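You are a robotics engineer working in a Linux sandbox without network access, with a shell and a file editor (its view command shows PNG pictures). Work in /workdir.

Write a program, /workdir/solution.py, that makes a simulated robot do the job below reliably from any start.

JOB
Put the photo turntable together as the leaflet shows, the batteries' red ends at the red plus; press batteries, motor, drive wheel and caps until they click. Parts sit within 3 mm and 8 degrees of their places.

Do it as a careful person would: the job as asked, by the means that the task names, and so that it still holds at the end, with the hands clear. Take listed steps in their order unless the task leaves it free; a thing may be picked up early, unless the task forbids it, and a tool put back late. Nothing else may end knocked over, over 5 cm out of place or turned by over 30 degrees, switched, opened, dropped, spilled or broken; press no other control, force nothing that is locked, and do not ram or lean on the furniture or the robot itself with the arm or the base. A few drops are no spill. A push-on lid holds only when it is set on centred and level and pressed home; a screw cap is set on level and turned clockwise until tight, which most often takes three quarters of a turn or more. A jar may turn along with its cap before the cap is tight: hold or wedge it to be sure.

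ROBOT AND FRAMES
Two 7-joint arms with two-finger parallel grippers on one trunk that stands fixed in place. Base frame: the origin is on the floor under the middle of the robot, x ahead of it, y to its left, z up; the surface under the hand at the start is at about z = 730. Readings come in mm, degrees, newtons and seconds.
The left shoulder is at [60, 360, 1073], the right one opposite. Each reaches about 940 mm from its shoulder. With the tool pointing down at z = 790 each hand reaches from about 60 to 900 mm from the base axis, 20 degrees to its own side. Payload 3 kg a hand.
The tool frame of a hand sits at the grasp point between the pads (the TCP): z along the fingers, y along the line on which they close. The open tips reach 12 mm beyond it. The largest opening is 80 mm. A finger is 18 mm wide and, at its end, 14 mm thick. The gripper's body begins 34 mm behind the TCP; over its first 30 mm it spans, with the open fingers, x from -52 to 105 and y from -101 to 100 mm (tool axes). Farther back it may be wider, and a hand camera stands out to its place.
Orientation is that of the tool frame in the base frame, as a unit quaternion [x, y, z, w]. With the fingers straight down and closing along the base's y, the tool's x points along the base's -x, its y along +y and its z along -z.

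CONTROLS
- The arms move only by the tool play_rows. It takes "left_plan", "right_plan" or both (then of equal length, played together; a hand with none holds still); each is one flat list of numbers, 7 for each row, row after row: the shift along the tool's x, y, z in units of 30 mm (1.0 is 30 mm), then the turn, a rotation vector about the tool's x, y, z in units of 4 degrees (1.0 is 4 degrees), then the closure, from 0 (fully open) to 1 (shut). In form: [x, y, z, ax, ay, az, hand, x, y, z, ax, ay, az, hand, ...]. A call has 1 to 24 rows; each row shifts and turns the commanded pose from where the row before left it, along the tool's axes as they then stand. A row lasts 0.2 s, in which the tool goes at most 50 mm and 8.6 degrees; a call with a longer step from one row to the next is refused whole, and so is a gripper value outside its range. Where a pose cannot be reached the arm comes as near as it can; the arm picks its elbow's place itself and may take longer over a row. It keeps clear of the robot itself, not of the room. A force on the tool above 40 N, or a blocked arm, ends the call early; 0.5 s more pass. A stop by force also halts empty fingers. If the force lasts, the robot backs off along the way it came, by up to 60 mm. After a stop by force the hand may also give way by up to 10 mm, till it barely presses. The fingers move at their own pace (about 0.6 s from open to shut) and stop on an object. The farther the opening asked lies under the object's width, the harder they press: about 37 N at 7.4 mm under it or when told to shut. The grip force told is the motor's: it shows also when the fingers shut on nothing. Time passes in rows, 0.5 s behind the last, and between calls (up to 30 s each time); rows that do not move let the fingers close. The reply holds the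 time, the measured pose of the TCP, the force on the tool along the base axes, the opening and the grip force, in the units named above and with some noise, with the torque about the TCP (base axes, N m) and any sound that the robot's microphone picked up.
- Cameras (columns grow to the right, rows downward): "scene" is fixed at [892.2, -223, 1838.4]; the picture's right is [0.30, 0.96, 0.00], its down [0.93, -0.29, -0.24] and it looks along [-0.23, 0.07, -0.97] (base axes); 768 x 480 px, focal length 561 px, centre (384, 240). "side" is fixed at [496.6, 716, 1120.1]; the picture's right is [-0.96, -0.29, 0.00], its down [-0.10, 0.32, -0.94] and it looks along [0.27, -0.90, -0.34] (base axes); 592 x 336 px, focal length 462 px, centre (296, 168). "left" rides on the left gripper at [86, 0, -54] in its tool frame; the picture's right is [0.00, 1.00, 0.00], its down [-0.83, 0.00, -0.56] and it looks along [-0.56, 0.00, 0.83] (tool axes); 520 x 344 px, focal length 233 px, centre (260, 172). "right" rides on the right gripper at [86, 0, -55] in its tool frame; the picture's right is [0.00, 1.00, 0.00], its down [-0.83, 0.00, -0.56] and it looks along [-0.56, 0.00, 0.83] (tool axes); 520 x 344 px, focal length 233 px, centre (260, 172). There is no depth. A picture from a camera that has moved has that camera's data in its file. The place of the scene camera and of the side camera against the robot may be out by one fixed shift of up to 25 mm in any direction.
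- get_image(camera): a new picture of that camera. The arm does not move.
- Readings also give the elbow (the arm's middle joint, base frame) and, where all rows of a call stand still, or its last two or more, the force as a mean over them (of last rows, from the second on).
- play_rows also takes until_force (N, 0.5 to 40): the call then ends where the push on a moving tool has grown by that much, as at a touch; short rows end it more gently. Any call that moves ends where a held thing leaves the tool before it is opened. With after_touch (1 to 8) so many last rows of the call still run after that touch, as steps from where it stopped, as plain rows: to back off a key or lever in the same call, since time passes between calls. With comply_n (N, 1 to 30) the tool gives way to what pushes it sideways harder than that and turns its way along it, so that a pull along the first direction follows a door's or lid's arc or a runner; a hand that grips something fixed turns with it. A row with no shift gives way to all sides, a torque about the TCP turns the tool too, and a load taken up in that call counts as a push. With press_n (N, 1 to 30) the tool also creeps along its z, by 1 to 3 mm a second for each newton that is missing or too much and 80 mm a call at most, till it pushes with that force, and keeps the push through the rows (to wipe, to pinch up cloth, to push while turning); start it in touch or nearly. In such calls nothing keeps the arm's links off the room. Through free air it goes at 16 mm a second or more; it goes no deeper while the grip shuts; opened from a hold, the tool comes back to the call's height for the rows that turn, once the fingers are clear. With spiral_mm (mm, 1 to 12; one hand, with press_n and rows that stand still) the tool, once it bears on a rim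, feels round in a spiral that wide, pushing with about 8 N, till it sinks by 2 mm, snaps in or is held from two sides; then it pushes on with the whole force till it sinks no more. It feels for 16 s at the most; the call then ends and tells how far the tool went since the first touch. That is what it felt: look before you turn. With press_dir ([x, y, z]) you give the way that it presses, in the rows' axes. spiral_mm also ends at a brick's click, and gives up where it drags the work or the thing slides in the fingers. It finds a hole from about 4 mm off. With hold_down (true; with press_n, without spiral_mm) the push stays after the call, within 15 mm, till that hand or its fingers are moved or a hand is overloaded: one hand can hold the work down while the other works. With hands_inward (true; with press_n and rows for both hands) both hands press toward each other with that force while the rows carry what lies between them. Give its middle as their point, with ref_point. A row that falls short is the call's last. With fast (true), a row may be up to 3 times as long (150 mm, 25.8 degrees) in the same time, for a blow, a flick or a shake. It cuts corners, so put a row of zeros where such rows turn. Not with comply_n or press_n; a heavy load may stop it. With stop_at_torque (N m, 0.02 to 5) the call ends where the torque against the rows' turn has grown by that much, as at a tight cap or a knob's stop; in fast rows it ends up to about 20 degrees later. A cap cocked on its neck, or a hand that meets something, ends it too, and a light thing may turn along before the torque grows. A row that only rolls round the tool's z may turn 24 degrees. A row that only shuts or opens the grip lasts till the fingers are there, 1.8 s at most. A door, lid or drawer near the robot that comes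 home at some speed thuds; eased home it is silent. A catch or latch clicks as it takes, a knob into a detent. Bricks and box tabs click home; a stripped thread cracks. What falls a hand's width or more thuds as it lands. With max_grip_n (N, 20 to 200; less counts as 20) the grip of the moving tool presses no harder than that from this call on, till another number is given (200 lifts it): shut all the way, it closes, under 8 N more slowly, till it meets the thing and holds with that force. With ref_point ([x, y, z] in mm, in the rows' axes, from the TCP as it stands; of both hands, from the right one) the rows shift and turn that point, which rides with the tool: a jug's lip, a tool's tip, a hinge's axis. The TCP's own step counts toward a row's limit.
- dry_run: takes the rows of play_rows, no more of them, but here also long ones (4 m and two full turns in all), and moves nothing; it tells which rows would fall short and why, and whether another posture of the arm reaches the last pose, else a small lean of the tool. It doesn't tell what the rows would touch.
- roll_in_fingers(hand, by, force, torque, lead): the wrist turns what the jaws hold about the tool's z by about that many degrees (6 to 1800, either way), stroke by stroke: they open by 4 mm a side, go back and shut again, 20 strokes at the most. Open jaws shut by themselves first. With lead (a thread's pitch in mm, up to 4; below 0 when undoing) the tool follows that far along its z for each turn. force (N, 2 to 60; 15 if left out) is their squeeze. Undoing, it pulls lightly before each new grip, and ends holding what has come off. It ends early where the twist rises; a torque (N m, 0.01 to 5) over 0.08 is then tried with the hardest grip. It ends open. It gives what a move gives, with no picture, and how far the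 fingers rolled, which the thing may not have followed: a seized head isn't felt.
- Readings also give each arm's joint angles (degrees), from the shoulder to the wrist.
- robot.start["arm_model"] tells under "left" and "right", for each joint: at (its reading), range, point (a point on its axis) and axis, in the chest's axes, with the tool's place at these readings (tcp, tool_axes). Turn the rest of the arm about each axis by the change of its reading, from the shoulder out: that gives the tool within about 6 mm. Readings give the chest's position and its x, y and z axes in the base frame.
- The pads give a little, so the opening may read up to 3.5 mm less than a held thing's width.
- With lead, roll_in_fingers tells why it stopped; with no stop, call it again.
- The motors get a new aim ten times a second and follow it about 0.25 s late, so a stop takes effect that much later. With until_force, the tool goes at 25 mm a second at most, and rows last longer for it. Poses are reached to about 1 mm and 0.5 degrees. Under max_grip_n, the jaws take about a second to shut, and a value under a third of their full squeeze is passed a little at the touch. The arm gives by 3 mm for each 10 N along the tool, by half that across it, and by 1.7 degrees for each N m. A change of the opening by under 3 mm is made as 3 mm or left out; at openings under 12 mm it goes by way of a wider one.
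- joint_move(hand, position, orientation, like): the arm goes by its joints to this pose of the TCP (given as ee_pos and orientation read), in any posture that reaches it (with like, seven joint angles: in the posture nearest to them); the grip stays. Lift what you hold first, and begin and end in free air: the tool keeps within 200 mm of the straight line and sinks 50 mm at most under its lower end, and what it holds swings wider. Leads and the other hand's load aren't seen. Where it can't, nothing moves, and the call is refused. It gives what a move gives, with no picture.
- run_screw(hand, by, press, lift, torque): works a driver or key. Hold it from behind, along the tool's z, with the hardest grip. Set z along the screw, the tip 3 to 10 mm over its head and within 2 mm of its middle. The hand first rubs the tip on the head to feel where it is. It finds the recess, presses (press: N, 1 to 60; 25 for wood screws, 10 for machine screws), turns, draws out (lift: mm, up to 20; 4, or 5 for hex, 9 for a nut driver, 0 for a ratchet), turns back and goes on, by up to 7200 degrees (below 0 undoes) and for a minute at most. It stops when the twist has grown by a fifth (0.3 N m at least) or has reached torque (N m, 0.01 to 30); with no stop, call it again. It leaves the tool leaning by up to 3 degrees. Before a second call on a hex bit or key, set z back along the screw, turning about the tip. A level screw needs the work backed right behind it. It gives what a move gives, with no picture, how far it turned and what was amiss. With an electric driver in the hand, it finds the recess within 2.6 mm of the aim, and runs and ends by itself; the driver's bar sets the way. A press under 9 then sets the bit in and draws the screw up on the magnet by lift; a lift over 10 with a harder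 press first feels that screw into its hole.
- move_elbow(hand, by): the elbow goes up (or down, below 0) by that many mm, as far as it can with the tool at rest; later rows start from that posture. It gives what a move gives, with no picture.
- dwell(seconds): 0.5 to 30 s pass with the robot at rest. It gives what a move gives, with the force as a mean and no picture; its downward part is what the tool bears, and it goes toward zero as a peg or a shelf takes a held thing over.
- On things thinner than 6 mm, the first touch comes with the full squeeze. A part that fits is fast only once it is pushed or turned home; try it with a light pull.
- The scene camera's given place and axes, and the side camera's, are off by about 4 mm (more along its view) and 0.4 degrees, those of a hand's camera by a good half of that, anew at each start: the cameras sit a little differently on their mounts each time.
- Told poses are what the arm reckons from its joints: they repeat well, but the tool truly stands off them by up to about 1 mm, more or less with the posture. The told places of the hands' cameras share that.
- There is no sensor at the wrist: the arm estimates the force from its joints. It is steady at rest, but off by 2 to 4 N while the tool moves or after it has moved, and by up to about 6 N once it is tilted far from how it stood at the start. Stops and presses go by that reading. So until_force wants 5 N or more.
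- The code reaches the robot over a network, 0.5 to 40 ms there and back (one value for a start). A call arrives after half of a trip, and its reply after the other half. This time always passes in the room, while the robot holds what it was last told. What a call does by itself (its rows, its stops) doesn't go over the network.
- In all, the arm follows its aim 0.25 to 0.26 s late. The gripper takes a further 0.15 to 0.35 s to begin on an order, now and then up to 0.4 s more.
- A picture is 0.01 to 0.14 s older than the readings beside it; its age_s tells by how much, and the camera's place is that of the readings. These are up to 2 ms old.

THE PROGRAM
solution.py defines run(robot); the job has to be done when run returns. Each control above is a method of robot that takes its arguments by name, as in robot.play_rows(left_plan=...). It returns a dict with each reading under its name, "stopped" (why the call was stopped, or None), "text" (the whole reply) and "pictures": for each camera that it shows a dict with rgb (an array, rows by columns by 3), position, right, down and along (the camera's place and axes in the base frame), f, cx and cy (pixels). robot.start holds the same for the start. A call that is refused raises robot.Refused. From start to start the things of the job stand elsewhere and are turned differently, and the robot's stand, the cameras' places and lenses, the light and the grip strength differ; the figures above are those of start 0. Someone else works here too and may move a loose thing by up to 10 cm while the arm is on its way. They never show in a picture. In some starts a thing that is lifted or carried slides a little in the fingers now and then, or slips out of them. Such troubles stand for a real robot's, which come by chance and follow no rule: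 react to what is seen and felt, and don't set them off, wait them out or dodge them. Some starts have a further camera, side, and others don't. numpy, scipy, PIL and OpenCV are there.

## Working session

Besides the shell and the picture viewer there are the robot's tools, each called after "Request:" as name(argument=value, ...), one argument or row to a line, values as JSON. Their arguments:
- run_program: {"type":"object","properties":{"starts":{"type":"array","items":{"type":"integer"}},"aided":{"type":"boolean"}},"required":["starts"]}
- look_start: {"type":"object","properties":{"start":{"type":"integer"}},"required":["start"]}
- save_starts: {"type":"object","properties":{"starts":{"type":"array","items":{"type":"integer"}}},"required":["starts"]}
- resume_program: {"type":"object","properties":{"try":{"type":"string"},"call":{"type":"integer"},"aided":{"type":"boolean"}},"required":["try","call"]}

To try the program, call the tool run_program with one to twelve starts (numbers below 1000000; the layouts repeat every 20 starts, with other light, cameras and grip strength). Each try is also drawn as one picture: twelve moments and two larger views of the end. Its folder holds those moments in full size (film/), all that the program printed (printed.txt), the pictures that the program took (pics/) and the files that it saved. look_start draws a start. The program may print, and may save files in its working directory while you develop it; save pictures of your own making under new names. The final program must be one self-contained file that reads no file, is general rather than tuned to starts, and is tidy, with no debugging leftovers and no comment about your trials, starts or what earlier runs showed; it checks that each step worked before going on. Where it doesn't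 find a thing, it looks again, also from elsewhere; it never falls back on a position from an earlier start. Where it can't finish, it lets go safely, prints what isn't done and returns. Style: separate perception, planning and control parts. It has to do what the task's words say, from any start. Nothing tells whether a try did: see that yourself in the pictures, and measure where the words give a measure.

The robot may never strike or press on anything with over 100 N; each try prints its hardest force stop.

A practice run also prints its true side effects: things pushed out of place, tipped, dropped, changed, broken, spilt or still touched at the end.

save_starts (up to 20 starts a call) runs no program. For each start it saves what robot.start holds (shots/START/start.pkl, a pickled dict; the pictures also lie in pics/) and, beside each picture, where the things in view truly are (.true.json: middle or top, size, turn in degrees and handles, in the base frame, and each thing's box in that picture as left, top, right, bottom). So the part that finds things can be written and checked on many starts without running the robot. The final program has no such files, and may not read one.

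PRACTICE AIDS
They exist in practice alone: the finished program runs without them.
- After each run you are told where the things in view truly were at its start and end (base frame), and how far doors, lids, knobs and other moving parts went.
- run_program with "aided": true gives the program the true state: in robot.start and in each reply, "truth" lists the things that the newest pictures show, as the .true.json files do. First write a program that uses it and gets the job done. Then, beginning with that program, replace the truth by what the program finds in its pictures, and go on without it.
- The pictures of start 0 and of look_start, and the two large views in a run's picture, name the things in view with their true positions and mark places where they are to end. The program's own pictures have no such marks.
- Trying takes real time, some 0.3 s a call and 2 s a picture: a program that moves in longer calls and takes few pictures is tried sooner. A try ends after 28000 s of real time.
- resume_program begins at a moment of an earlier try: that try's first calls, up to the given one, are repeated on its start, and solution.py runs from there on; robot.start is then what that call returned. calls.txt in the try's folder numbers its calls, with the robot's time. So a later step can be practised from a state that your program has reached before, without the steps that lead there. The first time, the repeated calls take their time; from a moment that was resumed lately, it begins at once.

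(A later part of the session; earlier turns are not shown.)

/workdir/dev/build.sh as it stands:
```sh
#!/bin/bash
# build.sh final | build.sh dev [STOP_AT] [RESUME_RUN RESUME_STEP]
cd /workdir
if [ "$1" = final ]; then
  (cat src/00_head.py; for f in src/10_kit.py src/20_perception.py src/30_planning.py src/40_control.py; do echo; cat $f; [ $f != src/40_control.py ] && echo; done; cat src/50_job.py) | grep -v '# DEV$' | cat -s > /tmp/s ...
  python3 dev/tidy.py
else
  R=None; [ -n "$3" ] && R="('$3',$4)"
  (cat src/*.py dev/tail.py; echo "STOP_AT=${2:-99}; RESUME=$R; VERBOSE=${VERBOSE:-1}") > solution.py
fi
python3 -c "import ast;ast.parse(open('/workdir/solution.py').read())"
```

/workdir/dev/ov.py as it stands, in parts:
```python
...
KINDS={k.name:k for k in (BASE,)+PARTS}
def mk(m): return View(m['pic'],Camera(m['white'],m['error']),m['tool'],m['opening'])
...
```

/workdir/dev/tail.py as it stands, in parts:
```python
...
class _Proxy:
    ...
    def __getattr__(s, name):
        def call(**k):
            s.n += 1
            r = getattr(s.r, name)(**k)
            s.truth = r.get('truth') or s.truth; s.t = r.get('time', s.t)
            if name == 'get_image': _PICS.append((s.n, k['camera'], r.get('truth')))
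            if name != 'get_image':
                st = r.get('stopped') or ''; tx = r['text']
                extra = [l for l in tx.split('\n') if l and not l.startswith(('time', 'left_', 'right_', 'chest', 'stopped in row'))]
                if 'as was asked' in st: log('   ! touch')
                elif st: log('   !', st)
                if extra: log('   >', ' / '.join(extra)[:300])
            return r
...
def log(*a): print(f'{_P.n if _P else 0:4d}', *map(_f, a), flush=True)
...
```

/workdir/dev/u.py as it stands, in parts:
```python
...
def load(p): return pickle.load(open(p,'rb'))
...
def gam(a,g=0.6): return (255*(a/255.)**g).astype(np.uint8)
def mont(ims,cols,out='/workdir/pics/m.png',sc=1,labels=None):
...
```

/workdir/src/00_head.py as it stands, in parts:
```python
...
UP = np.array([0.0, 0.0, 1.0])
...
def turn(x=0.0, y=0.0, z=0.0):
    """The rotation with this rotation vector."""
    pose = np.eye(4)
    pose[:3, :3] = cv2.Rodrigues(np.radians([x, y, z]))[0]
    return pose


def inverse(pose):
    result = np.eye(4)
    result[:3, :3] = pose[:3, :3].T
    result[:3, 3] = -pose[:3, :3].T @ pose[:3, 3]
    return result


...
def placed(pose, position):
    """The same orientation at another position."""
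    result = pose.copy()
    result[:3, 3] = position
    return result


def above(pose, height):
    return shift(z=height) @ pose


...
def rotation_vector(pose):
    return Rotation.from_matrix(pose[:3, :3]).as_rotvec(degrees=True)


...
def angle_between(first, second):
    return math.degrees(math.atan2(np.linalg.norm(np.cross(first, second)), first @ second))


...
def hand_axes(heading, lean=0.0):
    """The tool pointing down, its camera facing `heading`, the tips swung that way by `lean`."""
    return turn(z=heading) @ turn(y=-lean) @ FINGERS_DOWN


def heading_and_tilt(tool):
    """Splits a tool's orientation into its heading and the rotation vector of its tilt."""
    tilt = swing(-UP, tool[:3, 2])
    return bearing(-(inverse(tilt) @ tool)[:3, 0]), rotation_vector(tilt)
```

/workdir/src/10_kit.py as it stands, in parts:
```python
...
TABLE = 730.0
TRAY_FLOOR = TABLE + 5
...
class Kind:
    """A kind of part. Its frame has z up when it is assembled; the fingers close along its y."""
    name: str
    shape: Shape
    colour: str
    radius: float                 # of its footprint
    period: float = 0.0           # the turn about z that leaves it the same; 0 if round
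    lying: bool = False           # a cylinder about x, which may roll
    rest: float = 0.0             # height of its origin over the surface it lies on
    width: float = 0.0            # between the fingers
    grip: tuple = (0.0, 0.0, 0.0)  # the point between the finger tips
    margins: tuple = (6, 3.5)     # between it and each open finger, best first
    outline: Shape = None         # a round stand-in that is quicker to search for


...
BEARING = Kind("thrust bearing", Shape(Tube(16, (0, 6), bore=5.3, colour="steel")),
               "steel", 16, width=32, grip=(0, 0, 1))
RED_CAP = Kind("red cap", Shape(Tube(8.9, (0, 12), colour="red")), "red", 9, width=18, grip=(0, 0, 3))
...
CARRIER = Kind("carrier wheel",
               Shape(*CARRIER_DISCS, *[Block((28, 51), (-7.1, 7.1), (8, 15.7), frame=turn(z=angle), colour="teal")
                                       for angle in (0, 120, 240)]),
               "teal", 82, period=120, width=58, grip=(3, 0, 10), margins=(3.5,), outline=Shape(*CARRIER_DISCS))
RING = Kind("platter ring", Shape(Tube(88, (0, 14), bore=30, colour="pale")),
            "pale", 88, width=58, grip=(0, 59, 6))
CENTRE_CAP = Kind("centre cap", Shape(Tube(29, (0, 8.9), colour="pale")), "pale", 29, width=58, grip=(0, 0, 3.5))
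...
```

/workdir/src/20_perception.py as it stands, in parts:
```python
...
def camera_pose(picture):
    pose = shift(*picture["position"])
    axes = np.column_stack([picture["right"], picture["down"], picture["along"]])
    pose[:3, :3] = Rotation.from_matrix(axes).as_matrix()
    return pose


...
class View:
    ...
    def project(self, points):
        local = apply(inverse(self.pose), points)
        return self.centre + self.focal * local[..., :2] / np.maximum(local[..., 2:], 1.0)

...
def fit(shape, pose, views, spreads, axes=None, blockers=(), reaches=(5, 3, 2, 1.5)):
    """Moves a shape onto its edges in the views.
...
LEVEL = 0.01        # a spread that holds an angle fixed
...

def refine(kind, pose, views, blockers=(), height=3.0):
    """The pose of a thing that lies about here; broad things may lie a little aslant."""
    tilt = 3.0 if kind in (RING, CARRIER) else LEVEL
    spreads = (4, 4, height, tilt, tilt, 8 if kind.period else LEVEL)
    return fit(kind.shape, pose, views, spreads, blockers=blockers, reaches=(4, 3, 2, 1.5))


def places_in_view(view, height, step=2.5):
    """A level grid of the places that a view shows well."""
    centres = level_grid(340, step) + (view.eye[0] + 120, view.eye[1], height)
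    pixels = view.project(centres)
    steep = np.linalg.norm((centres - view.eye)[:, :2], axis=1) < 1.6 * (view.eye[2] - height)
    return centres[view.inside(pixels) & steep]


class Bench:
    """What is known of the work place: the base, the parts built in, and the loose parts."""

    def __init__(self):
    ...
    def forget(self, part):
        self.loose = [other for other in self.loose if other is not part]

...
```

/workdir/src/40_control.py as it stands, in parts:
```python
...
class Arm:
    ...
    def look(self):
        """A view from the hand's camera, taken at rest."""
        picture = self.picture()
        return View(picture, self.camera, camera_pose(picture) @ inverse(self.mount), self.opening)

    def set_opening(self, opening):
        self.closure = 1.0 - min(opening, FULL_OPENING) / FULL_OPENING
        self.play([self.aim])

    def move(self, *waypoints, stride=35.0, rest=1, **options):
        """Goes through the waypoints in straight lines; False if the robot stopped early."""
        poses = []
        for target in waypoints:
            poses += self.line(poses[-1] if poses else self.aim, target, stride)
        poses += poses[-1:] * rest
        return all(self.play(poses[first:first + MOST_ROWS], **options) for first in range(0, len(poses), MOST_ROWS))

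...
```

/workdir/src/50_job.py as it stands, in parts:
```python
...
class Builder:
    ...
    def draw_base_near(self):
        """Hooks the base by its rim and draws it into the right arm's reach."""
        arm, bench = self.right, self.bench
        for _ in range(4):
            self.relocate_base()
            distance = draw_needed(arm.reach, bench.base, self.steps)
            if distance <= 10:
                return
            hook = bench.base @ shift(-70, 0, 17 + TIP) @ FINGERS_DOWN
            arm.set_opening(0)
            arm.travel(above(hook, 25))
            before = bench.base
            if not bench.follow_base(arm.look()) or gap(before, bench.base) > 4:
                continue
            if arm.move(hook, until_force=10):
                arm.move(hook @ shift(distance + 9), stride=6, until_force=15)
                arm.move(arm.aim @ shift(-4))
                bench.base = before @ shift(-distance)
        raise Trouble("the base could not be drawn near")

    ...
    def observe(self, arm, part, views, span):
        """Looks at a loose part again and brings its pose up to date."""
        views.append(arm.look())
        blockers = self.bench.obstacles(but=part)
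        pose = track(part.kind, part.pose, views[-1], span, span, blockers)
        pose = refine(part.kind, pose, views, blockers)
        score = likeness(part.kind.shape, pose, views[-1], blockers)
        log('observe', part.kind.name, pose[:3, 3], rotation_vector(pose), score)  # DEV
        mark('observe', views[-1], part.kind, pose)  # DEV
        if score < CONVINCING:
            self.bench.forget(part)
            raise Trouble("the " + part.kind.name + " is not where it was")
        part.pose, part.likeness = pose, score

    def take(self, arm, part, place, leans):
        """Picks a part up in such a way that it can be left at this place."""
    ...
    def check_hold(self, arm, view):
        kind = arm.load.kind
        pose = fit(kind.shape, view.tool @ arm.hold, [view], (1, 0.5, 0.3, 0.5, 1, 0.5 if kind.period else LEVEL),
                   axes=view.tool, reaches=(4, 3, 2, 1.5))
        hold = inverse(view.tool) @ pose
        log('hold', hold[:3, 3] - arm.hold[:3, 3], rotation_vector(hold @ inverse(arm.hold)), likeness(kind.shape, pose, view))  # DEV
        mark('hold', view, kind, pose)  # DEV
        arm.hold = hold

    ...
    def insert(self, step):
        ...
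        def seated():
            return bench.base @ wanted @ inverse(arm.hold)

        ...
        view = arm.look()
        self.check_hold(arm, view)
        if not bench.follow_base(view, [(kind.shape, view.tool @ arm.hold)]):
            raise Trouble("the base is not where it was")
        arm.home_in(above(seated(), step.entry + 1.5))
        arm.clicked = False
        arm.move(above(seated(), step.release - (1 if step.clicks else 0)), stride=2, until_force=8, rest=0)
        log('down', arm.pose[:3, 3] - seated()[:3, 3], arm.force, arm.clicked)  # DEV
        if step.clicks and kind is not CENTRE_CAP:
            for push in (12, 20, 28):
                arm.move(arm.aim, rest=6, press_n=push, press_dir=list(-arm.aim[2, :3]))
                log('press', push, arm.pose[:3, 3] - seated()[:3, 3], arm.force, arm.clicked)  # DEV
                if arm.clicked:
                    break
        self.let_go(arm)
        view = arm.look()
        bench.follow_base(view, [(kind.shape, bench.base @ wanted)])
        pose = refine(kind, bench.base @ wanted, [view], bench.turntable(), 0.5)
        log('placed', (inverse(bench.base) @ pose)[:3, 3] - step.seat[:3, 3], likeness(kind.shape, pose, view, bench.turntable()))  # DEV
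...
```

```bash
cd /workdir; sed -i "s/if l and not l.startswith/if l and 'joints allow' not in l and not l.startswith/" dev/tail.py; grep -v -e home_in -e 'joints allow' runs/010_start26/printed.txt | cut -c1-200 | sed -n '/step 2/,/step 5/p'; python3 dev/ov.py 010_start26 6 motor wheel board 168o 170o 177h 63o 70h 94h 87o
```

```text
 102 === step 2 motor t 160.20
 105 observe motor [807.84 -360.75 730.72] [0.00 0.00 -0.00] 0.88
 105 take (-0.00 [0.00 0.00 0.00]) 36 1.12
 107 observe motor [806.27 -360.52 733.56] [-0.00 0.00 0.00] 0.74
 110    at grasp [0.13 -0.18 -0.36]
 111 closed 22.80 36.10
 112 leave (88.91 [0.10 -0.34 0.00]) 7.08
 114 hold [-0.81 -0.92 -0.05] [-0.47 -0.25 0.00] 0.67
 114 base [751.50 -203.54 730.06] -0.97 0.55
 118    ! touch
 118 down [0.61 0.01 4.81] [-0.70 1.70 1.10] False
 119 press 12 [0.81 0.01 4.71] [-3.40 2.00 11.70] False
 120 press 20 [1.11 0.21 4.61] [-6.70 1.70 19.00] False
 121 press 28 [1.91 3.61 1.31] [-11.10 5.30 26.20] False
 124 base [751.83 -203.40 730.08] -1.30 0.71
 124 placed [-0.09 0.87 0.20] 0.36
 124 === step 3 circuit board t 193.70
 127 observe circuit board [688.39 47.10 735.41] [-0.00 0.00 86.77] 0.81
 127 take (86.77 [-0.00 -0.00 0.00]) 26 2.06
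 129 observe circuit board [688.38 47.62 734.54] [-0.00 -0.00 86.84] 0.87
 132    at grasp [-0.18 -0.52 -0.44]
 133 closed 13.10 35.40
 134 leave (88.61 [-0.01 0.01 0.00]) 3.82
 136 hold [-1.58 -0.91 -0.17] [-0.03 -1.10 -0.13] 0.58
 136 base [751.33 -203.39 730.01] -1.21 0.66
 140 down [0.12 0.81 0.98] [1.20 3.90 1.90] False
 143 base [751.22 -203.85 730.08] -1.26 0.53
 143 placed [-0.37 -0.27 -0.11] 0.80
 143 === step 4 drive wheel t 214.40
 146 observe drive wheel [805.09 -425.54 734.89] [-0.00 -0.00 0.00] 0.92
 146 take (0.00 [-0.00 -0.00 0.00]) 38.40 1.10
 148 observe drive wheel [804.87 -425.66 735.49] [0.00 -0.00 0.00] 0.94
 151    at grasp [-0.17 0.06 -0.29]
 152 closed 25.30 35.80
 153 leave (88.51 [-0.12 0.13 0.00]) 2.08
 155 hold [-0.70 -1.09 -0.06] [0.06 -0.34 0.00] 0.82
 155 base [751.44 -203.96 729.93] -1.31 0.69
 159    ! touch
 159 down [0.75 0.22 9.74] [-0.10 1.80 1.00] False
 160 press 12 [1.65 -0.08 9.34] [-0.50 2.40 10.30] False
 161 press 20 [2.45 -0.68 7.24] [-1.50 -1.00 19.10] False
 162 press 28 [3.55 -1.98 6.24] [-3.90 -3.00 26.80] False
 165 base [751.67 -203.82 730.21] -1.34 0.65
 165 placed [0.88 2.41 0.13] 0.08
 165 === step 5 roller t 243.90
```

View /workdir/pics/m.png

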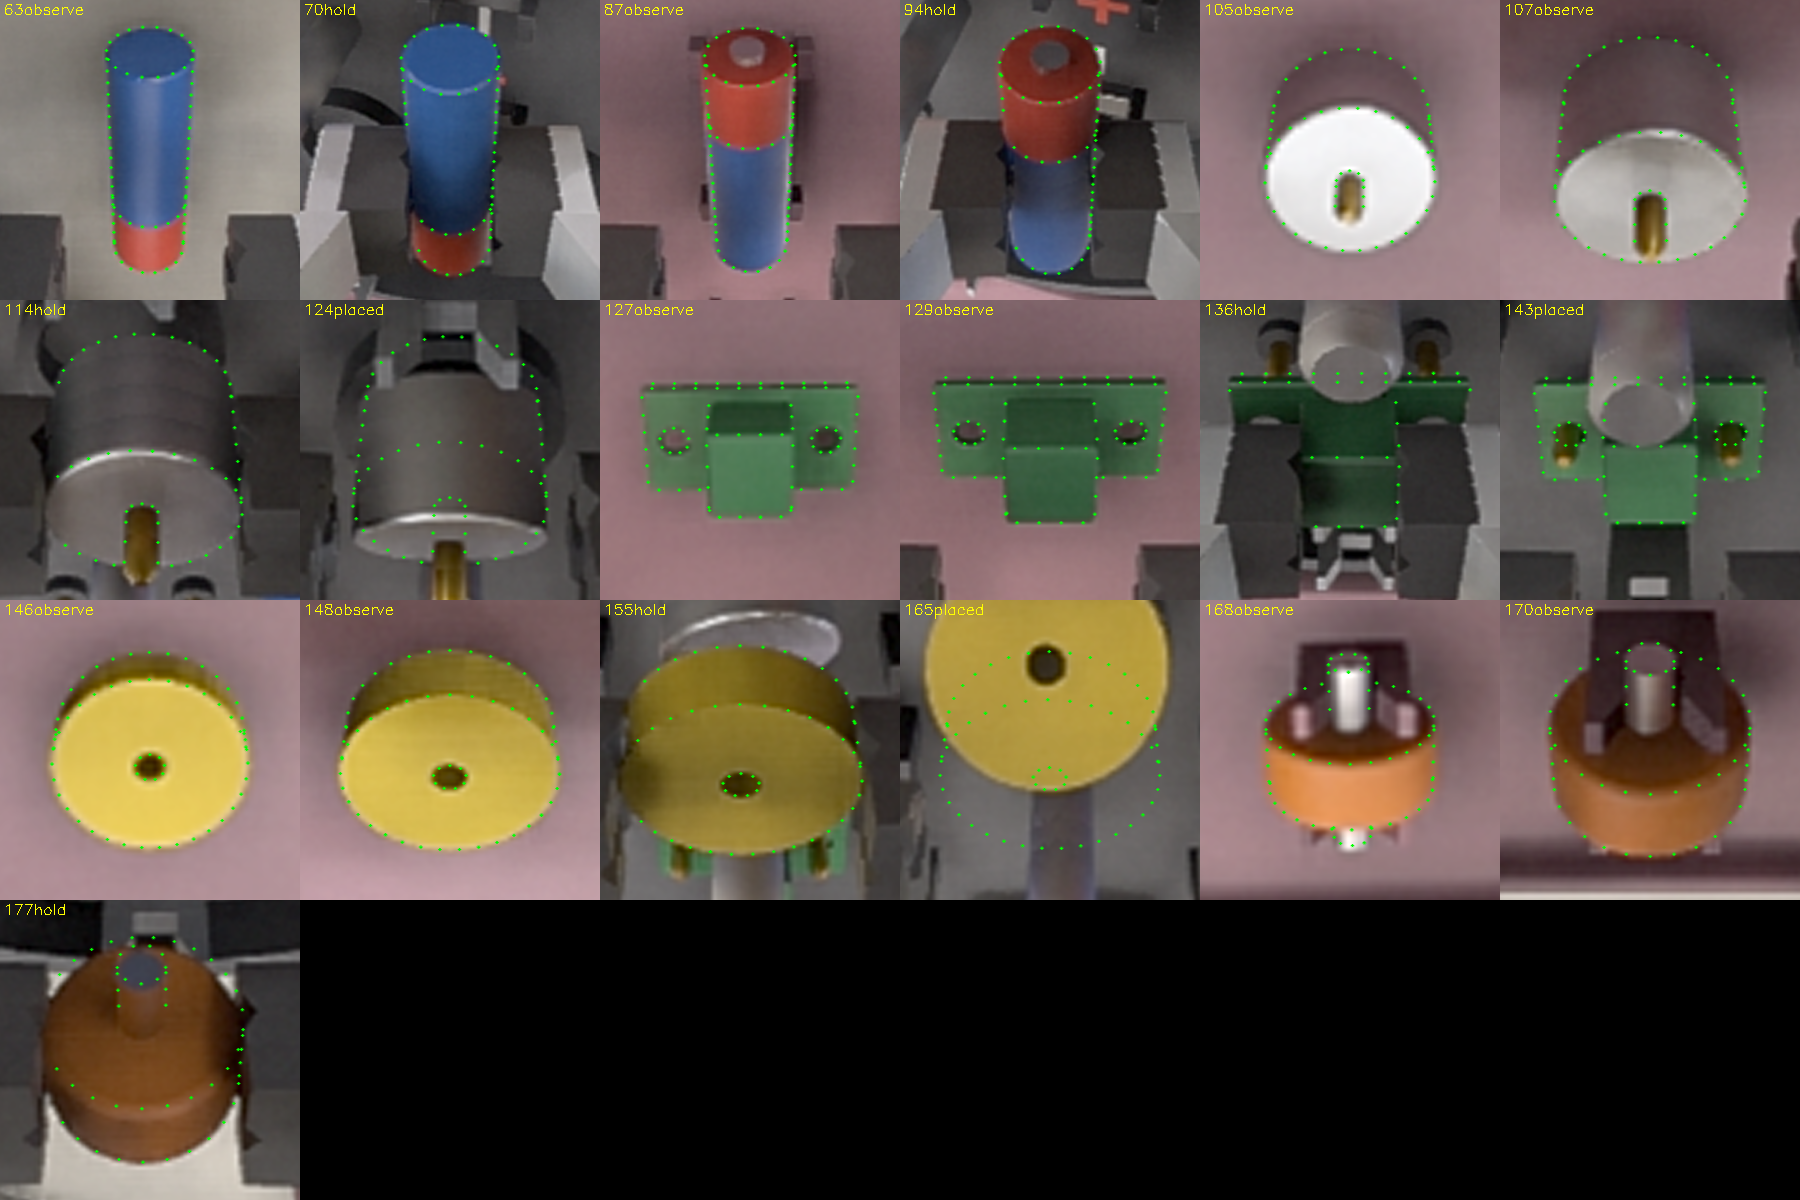

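```bash
cd /workdir; python3 - <<'EOF'
p='/workdir/src/10_kit.py'; s=open(p).read()
s=s.replace('''    width: float = 0.0  ''','''    stand: float = 0.0            # height of the rails on which the tray holds it
    width: float = 0.0  ''')
s=s.replace('"steel", 16, width=32','"steel", 16, stand=6, width=32').replace('"pale", 88, width=58','"pale", 88, stand=7, width=58')
open(p,'w').write(s)
p='/workdir/src/20_perception.py'; s=open(p).read()
a=s.index('def refine('); b=s.index('def places_in_view')
s=s[:a]+'''def refine(kind, pose, views, blockers=(), height=3.0):
    """The pose of a thing that lies about here; broad things may lie a little aslant."""
    tilt = 3.0 if kind in (RING, CARRIER) else LEVEL
    spreads = (4, 4, height, tilt, tilt, 8 if kind.period else LEVEL)
    return fit(kind.shape, pose, views, spreads, blockers=blockers, reaches=(4, 3, 2, 1.5))


def refine_resting(kind, pose, views, blockers=()):
    """As `refine`, but a level thing close to the table, the tray or its rails is taken to rest there."""
    pose = refine(kind, pose, views, blockers)
    level = min((TABLE, TRAY_FLOOR, TRAY_FLOOR + kind.stand), key=lambda z: abs(z + kind.rest - pose[2, 3])) + kind.rest
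    if len(views) < 2 or abs(level - pose[2, 3]) > 2.2 or angle_between(pose[:3, 2], UP) > 1.5:
        return pose
    log('   free z', pose[2, 3] - level)  # DEV
    return refine(kind, placed(pose, (*pose[:2, 3], level)), views, blockers, 0.02)


'''+s[b:]
open(p,'w').write(s)
p='/workdir/src/50_job.py'; s=open(p).read()
s=s.replace("pose = refine(part.kind, pose, views, blockers)","pose = refine_resting(part.kind, pose, views, blockers)")
s=s.replace("(1, 0.5, 0.3, 0.5, 1, 0.5 if","(1, 1, 0.1, 0.5, 1, 0.5 if")
s=s.replace('''        arm.set_opening(0)
        log('closed\'''','''        self.observe(arm, replace(part), [], 0)  # DEV
        arm.set_opening(0)
        log('closed\'''')
s=s.replace('''        self.bench.forget(part)
        arm.move(above(arm.aim, 15), stride=8, rest=0)
''','''        self.bench.forget(part)
        self.check_hold(arm, arm.look())  # DEV
        arm.move(above(arm.aim, 15), stride=8, rest=0)
        self.check_hold(arm, arm.look())  # DEV
''')
s=s.replace('''        if step.clicks and kind is not CENTRE_CAP:
            for push in (12, 20, 28):
''','''        if arm.pose[2, 3] - seated()[2, 3] > max(step.entry - 3, step.release + 1.5):
            arm.move(arm.aim, rest=1, press_n=8, spiral_mm=3, press_dir=list(-arm.aim[2, :3]))
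            log('spiral', arm.pose[:3, 3] - seated()[:3, 3], arm.force, arm.clicked)  # DEV
        if step.clicks and kind is not CENTRE_CAP and arm.pose[2, 3] - seated()[2, 3] < step.entry - 2:
            for push in (12, 20, 28):
''')
open(p,'w').write(s)
EOF
dev/build.sh dev 5 010_start26 2
```

```text
(no output)
```

Request:
resume_program(
  try="010_start26",
  call=102,
)

```text
start 26: the program ran to its end; ended at 274 s after 74 calls; force stops 0; side effects: none; picture: runs/011_start26/film.png
truly, at the start (base frame, mm): turntable base middle [785.0, -200.0, 759.0], turned -90.0 degrees; roller middle [669.0, -355.0, 747.0], turned -90.0 degrees; roller middle [669.0, -407.0, 747.0], turned -90.0 degrees; roller middle [669.0, -459.0, 747.0], turned -90.0 degrees; roller middle [669.0, -511.0, 747.0], turned -90.0 degrees; roller middle [669.0, -563.0, 747.0], turned -90.0 degrees; roller middle [669.0, -615.0, 747.0], turned -90.0 degrees; circuit board middle [688.0, 48.0, 742.0], turned -93.0 degrees; brass bush middle [740.0, -360.0, 746.0], turned -90.0 degrees; thrust bearing middle [740.0, -425.0, 744.0], turned -90.0 degrees; carrier wheel middle [805.0, -553.0, 745.0], turned -90.0 degrees; platter ring middle [826.0, 152.0, 749.0], turned -93.0 degrees; battery middle [694.0, 203.0, 742.0], turned -93.0 degrees; battery middle [690.0, 123.0, 742.0], turned -93.0 degrees; motor middle [805.0, -360.0, 748.0], turned -90.0 degrees; drive wheel middle [805.0, -425.0, 739.0], turned -90.0 degrees
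truly, at the end (base frame, mm): turntable base middle [736.0, -196.0, 759.0], turned -90.0 degrees; roller middle [669.0, -355.0, 747.0], turned -90.0 degrees; roller middle [669.0, -407.0, 747.0], turned -90.0 degrees; roller middle [669.0, -459.0, 747.0], turned -90.0 degrees; roller middle [669.0, -511.0, 747.0], turned -90.0 degrees; roller middle [669.0, -563.0, 747.0], turned -90.0 degrees; roller middle [669.0, -615.0, 747.0], turned -90.0 degrees; circuit board middle [757.0, -158.0, 752.0], turned -90.0 degrees; brass bush middle [740.0, -360.0, 746.0], turned -90.0 degrees; thrust bearing middle [740.0, -425.0, 744.0], turned -90.0 degrees; carrier wheel middle [805.0, -553.0, 745.0], turned -90.0 degrees; platter ring middle [826.0, 152.0, 749.0], turned -93.0 degrees; battery middle [789.0, -196.0, 753.0], turned -91.0 degrees; battery middle [725.0, -196.0, 753.0], turned -91.0 degrees; motor middle [757.0, -232.0, 755.0], turned 1.0 degrees; drive wheel middle [749.0, -244.0, 764.0], turned -4.0 degrees
uit board [688.56 47.73 734.41] [-0.00 -0.00 86.97] 0.81
 131 take (86.97 [-0.00 -0.00 0.00]) 26 2.06
 133    free z -0.28
 133 observe circuit board [688.42 47.40 735.00] [-0.00 -0.00 86.84] 0.88
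 134    home_in [-0.22 0.10 0.40] [0.00 0.16 0.09]
 135    home_in [0.08 -0.20 0.50] [0.00 0.16 0.09]
 136    at grasp [0.28 0.00 0.10]
 137 observe circuit board [688.26 48.33 734.33] [-0.00 0.00 87.40] 0.76
 138 closed 12.90 36.30
 139 hold [-1.10 -0.93 0.01] [-0.21 -0.80 0.10] 0.63
 141 hold [0.00 -0.01 0.02] [-0.02 -0.52 -0.04] 0.62
 141 leave (87.55 [-1.42 -0.08 0.00]) 2.13
 143 hold [-0.29 0.05 0.01] [0.02 -0.62 -0.06] 0.44
 143 base [751.43 -202.29 729.86] -2.64 0.55
 144    home_in [-0.20 -0.32 0.44] [-0.07 0.08 -0.28]
 145    home_in [-0.10 -0.02 -0.16] [-0.07 0.08 -0.28]
 146    home_in [0.00 0.08 0.04] [0.01 0.01 0.29]
 147 down [-0.10 0.98 1.64] [1.20 4.00 2.50] False
 150 base [751.28 -202.30 730.01] -2.60 0.44
 150 placed [-0.47 -0.43 -0.17] 0.85
 150 === step 4 drive wheel t 229.70
 153 observe drive wheel [805.01 -425.48 734.78] [0.00 -0.00 -0.00] 0.93
 153 take (-0.00 [0.00 -0.00 0.00]) 38.40 1.10
 155    free z -0.31
 155 observe drive wheel [804.85 -425.87 735.00] [0.00 -0.00 0.00] 0.92
 156    home_in [-0.35 -0.23 0.40] [-0.11 -0.11 -0.11]
 157    home_in [-0.45 -0.23 -0.20] [-0.11 -0.11 -0.11]
 158    at grasp [0.05 0.07 0.00]
 159 observe drive wheel [805.22 -425.76 734.80] [-0.00 -0.00 0.00] 0.96
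 160 closed 25.30 35.40
 161 hold [-1.68 -0.91 -0.07] [-0.11 -0.90 0.00] 0.79
 163 hold [-0.12 -0.10 -0.03] [-0.27 0.16 -0.00] 0.84
 163 leave (87.29 [-0.66 -0.46 0.00]) 2.11
 165 hold [-0.03 0.06 -0.03] [0.04 -0.30 0.00] 0.87
 165 base [751.54 -202.28 730.07] -2.69 0.67
 166    home_in [-0.54 -0.09 0.20] [-0.27 0.02 0.29]
 167    home_in [0.16 0.51 0.40] [-0.27 0.02 0.29]
 168    home_in [0.36 -0.09 0.20] [0.23 0.33 -0.20]
 169    ! touch
 169 down [0.36 0.11 6.90] [-1.30 1.30 1.30] False
 170    ! stopped in row 2 (right hand): it sank and bears again, or is held from two sides; the commanded pose is now the measured one
 170    > the right tool went since the first touch: [-1.7, -3.6, -5.9]
 170 spiral [-1.14 -3.39 0.60] [-0.30 1.80 2.50] False
 171 press 12 [-0.04 -3.49 -1.10] [-1.50 0.80 9.10] False
 172 press 20 [0.46 -3.59 -1.50] [-6.30 -0.40 19.70] False
 173 press 28 [0.66 -3.69 -1.70] [-8.60 -0.30 28.10] False
 176 base [757.50 -196.84 730.01] -0.71 0.66
 176 placed [-0.75 1.10 0.05] 0.03
 176 === step 5 roller t 273.50
 176 end t 273.50
```

```bash
cd /workdir; grep -v -e home_in runs/011_start26/printed.txt | cut -c1-200 | sed -n '/step 2/,/step 3/p'; python3 dev/ov.py 011_start26 6 motor wheel
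```

```text
 103 === step 2 motor t 0
 106 observe motor [807.50 -360.79 730.80] [-0.00 0.00 -0.00] 0.91
 106 take (-0.00 [-0.00 0.00 0.00]) 36 1.12
 108    free z -0.69
 108 observe motor [805.19 -360.69 735.00] [-0.00 0.00 -0.00] 0.69
 111    at grasp [0.21 0.39 -0.40]
 112 observe motor [805.96 -360.70 734.80] [-0.00 0.00 -0.00] 0.66
 113 closed 22.80 35.60
 114 hold [-0.75 -1.08 0.04] [-0.01 0.50 -0.00] 0.78
 116 hold [-0.32 -0.02 0.04] [0.02 0.04 -0.00] 0.79
 116 leave (89.03 [0.53 -0.11 0.00]) 6.77
 118 hold [0.34 -0.01 0.03] [0.07 -0.36 -0.00] 0.70
 118 base [751.99 -203.90 729.97] -1.12 0.56
 122    ! touch
 122 down [-0.12 0.15 5.29] [0.30 1.10 1.70] False
 123    > the right tool went since the first touch: [-0.7, 4.1, -4.9]
 123 spiral [-0.62 4.15 0.59] [-3.10 0.50 8.60] False
 124 press 12 [-0.62 4.15 0.49] [-5.60 -0.50 12.10] False
 125    > heard: snap
 125 press 20 [-0.42 4.05 -0.61] [-8.00 -1.80 19.00] True
 128 base [751.71 -202.16 730.05] -2.59 0.70
 128 placed [-0.01 0.72 -0.44] 0.61
 128 === step 3 circuit board t 209.20
```

View /workdir/pics/m.png

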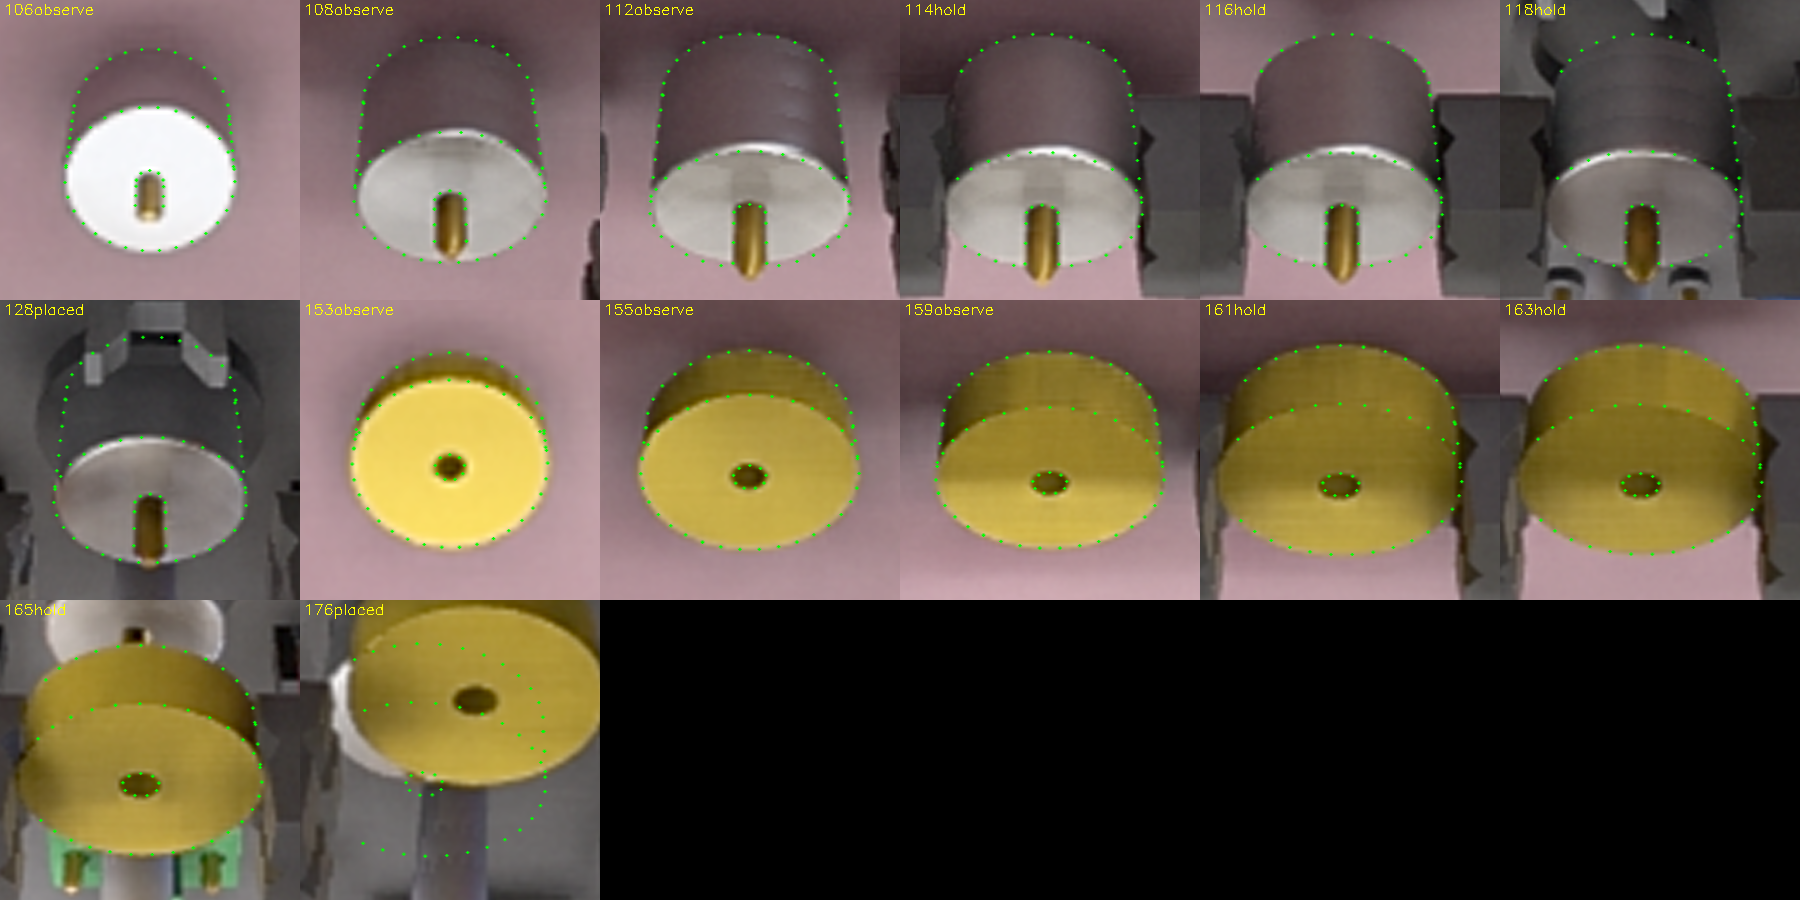

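```bash
cd /workdir; cat > /tmp/a.py <<'EOF'
import sys; sys.path.insert(0,'/workdir/dev')
from ov import *
np.set_printoptions(precision=2,suppress=True)
M=load('runs/011_start26/marks.pkl')
ims=[]
for a,b in ((159,161),(137,139)):
  for n in (a,b):
    m=[m for m in M if m['n']==n][0]; v=mk(m); k=KINDS[m['kind']]
    print(n,m['tool'][:3,3],rotation_vector(m['tool']@inverse(hand_axes(heading_and_tilt(m['tool'])[0]))),m['pic']['position'],m['pose'][:3,3],v.project(m['pose'][:3,3]),m['pic'].get('age_s'))
    for sp in ((3,3,3,.01,.01,.01),(3,3,3,3,3,.01)):
        p=fit(k.shape,m['pose'],[v],sp); print('    ',p[:3,3],rotation_vector(p),(inverse(m['tool'])@p)[:3,3])
    ims.append(gam(m['pic']['rgb'][150:344,130:390],.7))
mont(ims,2,sc=2.5)
EOF
python3 /tmp/a.py
```

```text
159 [ 805.01 -425.78  748.53] [-0.07 -0.11 -0.  ] [ 719.7 -426.6  802. ] [ 805.22 -425.76  734.8 ] [263.14 243.55] 0.032
     [ 805.24 -425.75  734.79] [-0. -0.  0.] [-0.21  0.05 13.74]
     [ 805.36 -425.76  734.72] [-0.18 -0.19  0.  ] [-0.32  0.03 13.81]
161 [ 805.01 -425.67  748.52] [-0.07 -0.1  -0.  ] [ 719.7 -426.5  802. ] [ 806.63 -426.59  735.09] [261.03 246.17] 0.039
     [ 806.05 -426.63  735.56] [ 0.16 -0.89  0.02] [-1.02 -0.94 12.97]
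     [ 805.24 -426.66  736.1 ] [0.14 0.11 0.02] [-0.22 -0.98 12.43]
137 [687.98  46.   755.  ] [-0.05  0.03 -0.  ] [684.4 -39.1 808.7] [688.26  48.33 734.33] [262.62 234.62] 0.053
     [688.36  48.26 734.08] [-0.  -0.  87.4] [-2.3  -0.27 20.92]
     [688.41  48.36 734.02] [ 0.34 -0.77 87.4 ] [-2.4  -0.31 20.97]
139 [688.02  45.99 755.2 ] [-0.05 -0.    0.  ] [684.4 -39.1 808.9] [689.02  47.03 735.09] [260.96 233.76] 0.046
     [689.29  48.12 734.2 ] [ 0.74 -0.57 86.69] [-2.21 -1.16 21.  ]
     [689.34  48.52 734.09] [ 2.17 -1.42 86.68] [-2.62 -1.19 21.1 ]
```

View /workdir/pics/m.png

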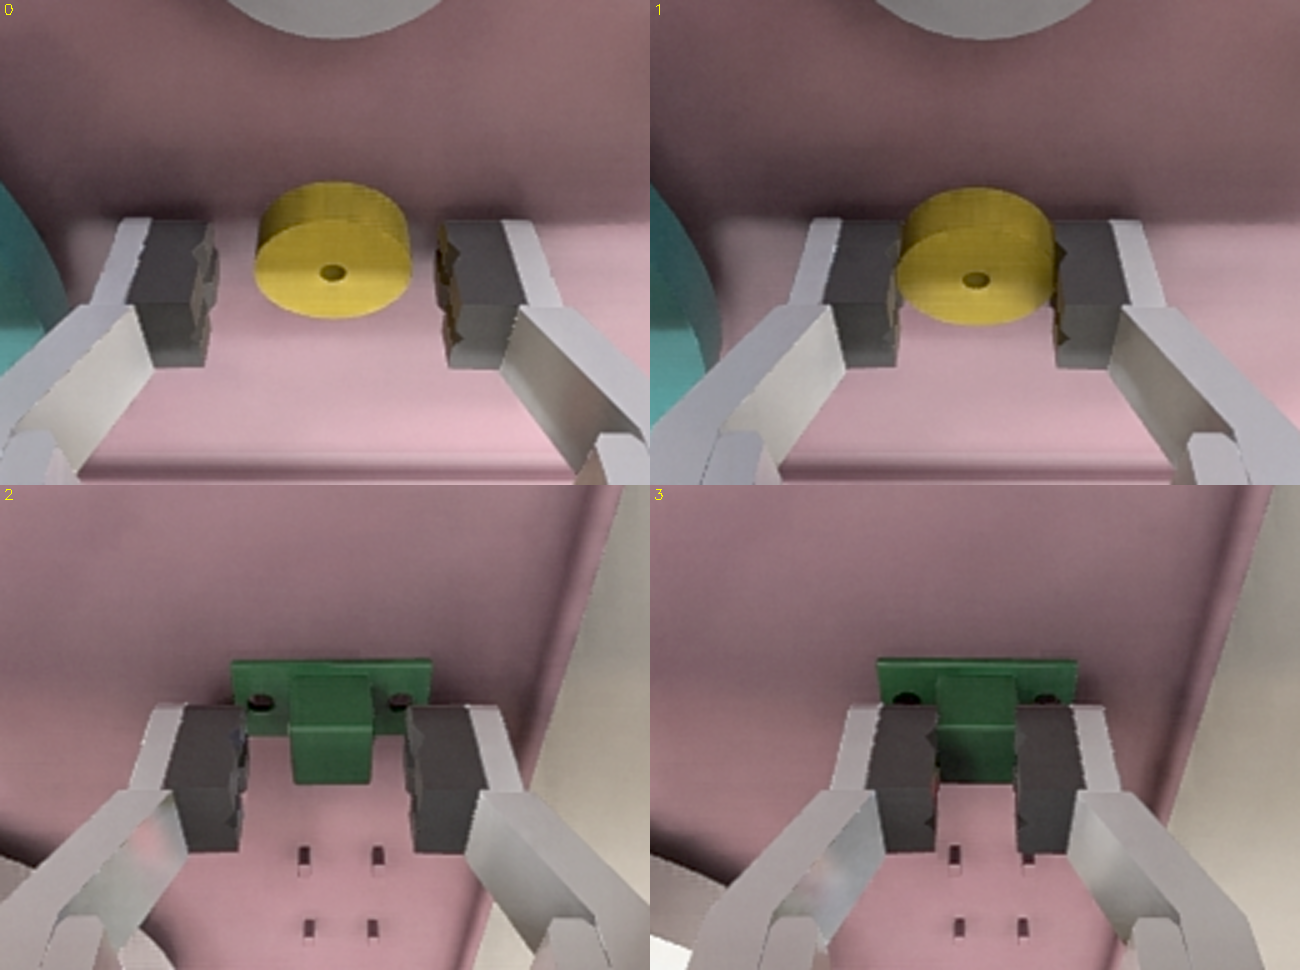

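```bash
cd /workdir; cat > /tmp/a.py <<'EOF'
import sys; sys.path.insert(0,'/workdir/dev')
from ov import *
np.set_printoptions(precision=2,suppress=True)
for s in (26,13):
  L=load(f'runs/007_start{s}/log.pkl')
  for e in L:
    m=inverse(e['pose'])@camera_pose(e['pic'])
    if e['hand']=='right': print(s,e['tag'][:8],e['pose'][:3,3],round(heading_and_tilt(e['pose'])[0]),m[:3,3],rotation_vector(m@turn(y=34)@turn(z=-90))[:], e['pic']['age_s'])
EOF
python3 /tmp/a.py
```

```text
26 surveyR [ 669.7 -480.1  974.6] 0 [ 85.32  -1.03 -53.56] [-33.   -33.29 -10.12] 0.05
26 surveyM [ 670.  -219.7  974.9] 0 [ 85.51  -1.34 -53.43] [-33.03 -33.26 -10.08] 0.04
26 near [ 740.3 -220.   880. ] 0 [ 85.72  -1.24 -53.56] [-33.04 -33.34 -10.15] 0.039
26 cal [ 806.  -200.1  825.5] 0 [ 85.5   -1.24 -53.7 ] [-33.05 -33.28 -10.1 ] 0.039
26 cal [ 806.4 -200.4  825.5] -90 [ 84.7   -0.13 -53.5 ] [-33.08 -33.2  -10.12] 0.024
26 cal [ 826.  -199.9  850.6] 0 [ 85.62  -1.2  -53.69] [-32.97 -33.33 -10.16] 0.052
26 cal [ 806.  -199.9  824.9] 90 [ 86.82  -0.23 -53.62] [-32.97 -33.26 -10.07] 0.023
26 cal [ 806.  -199.8  825.1] -180 [ 86.01   1.42 -53.38] [-32.92 -33.27 -10.02] 0.051
26 cal [ 776.2 -199.7  825.2] 180 [ 85.34   1.21 -54.03] [-32.92 -33.1  -10.01] 0.051
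26 motor [ 804.8 -319.9  789.2] 90 [ 87.05  -0.49 -53.86] [-32.92 -33.24 -10.2 ] 0.037
26 drive wh [ 804.8 -384.7  789.8] 90 [ 86.8   -0.37 -54.  ] [-32.84 -33.23 -10.19] 0.037
26 carrier  [ 804.9 -513.3  789.7] 90 [ 86.42  -0.15 -53.72] [-32.96 -33.22 -10.12] 0.047
26 thrust b [ 739.8 -384.6  789.6] 90 [ 86.88  -0.22 -53.48] [-32.89 -33.31 -10.12] 0.035
26 brass bu [ 739.4 -319.8  789.9] 90 [ 86.88  -0.42 -53.48] [-32.91 -33.28 -10.13] 0.036
26 roller [ 669.  -315.5  790.1] 90 [ 86.4  -0.3 -53.8] [-32.91 -33.22 -10.09] 0.046
13 surveyR [ 670.  -480.5  975. ] 0 [ 85.41   0.8  -53.93] [-32.95 -33.31 -10.07] 0.047
13 surveyM [ 669.6 -219.5  974.9] 0 [ 85.3    0.79 -54.  ] [-32.95 -33.25 -10.07] 0.036
13 near [ 740.  -220.1  879.7] 0 [ 85.81   0.6  -54.13] [-32.87 -33.34 -10.12] 0.037
13 cal [ 805.6 -199.8  825. ] 0 [ 85.61   0.6  -53.93] [-32.87 -33.29 -10.11] 0.028
13 cal [ 806.1 -200.1  825.2] -90 [ 86.4    0.05 -54.2 ] [-33.09 -33.24  -9.98] 0.047
13 cal [ 826.1 -199.7  850.2] 0 [ 85.64   0.89 -53.93] [-32.88 -33.26 -10.11] 0.041
13 cal [ 806.  -199.6  825. ] 90 [ 85.    -0.05 -54.  ] [-32.87 -33.22 -10.11] 0.048
13 cal [ 805.8 -200.   825.5] -180 [ 85.5   -0.91 -54.  ] [-33.02 -33.19  -9.96] 0.043
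13 cal [ 775.9 -199.6  825.3] -180 [ 85.58  -0.89 -54.25] [-33.11 -33.12 -10.02] 0.034
13 motor [ 772.7 -326.3  789.7] 90 [ 84.92   0.12 -54.12] [-32.78 -33.2  -10.  ] 0.032
13 drive wh [ 774.8 -414.8  790. ] 90 [ 85.22   0.18 -53.82] [-32.75 -33.17 -10.14] 0.024
13 carrier  [ 814.5 -530.8  790.2] 90 [ 85.1    0.22 -53.6 ] [-32.83 -33.22 -10.07] 0.049
13 thrust b [ 712.9 -395.8  790.2] 90 [ 85.    -0.03 -54.  ] [-32.93 -33.15 -10.02] 0.049
13 brass bu [ 708.6 -330.7  789.7] 90 [ 84.8   -0.21 -53.8 ] [-32.87 -33.2   -9.99] 0.041
13 roller [ 636.4 -330.9  789.9] 90 [ 85.1   -0.01 -53.8 ] [-32.82 -33.23  -9.99] 0.033
```

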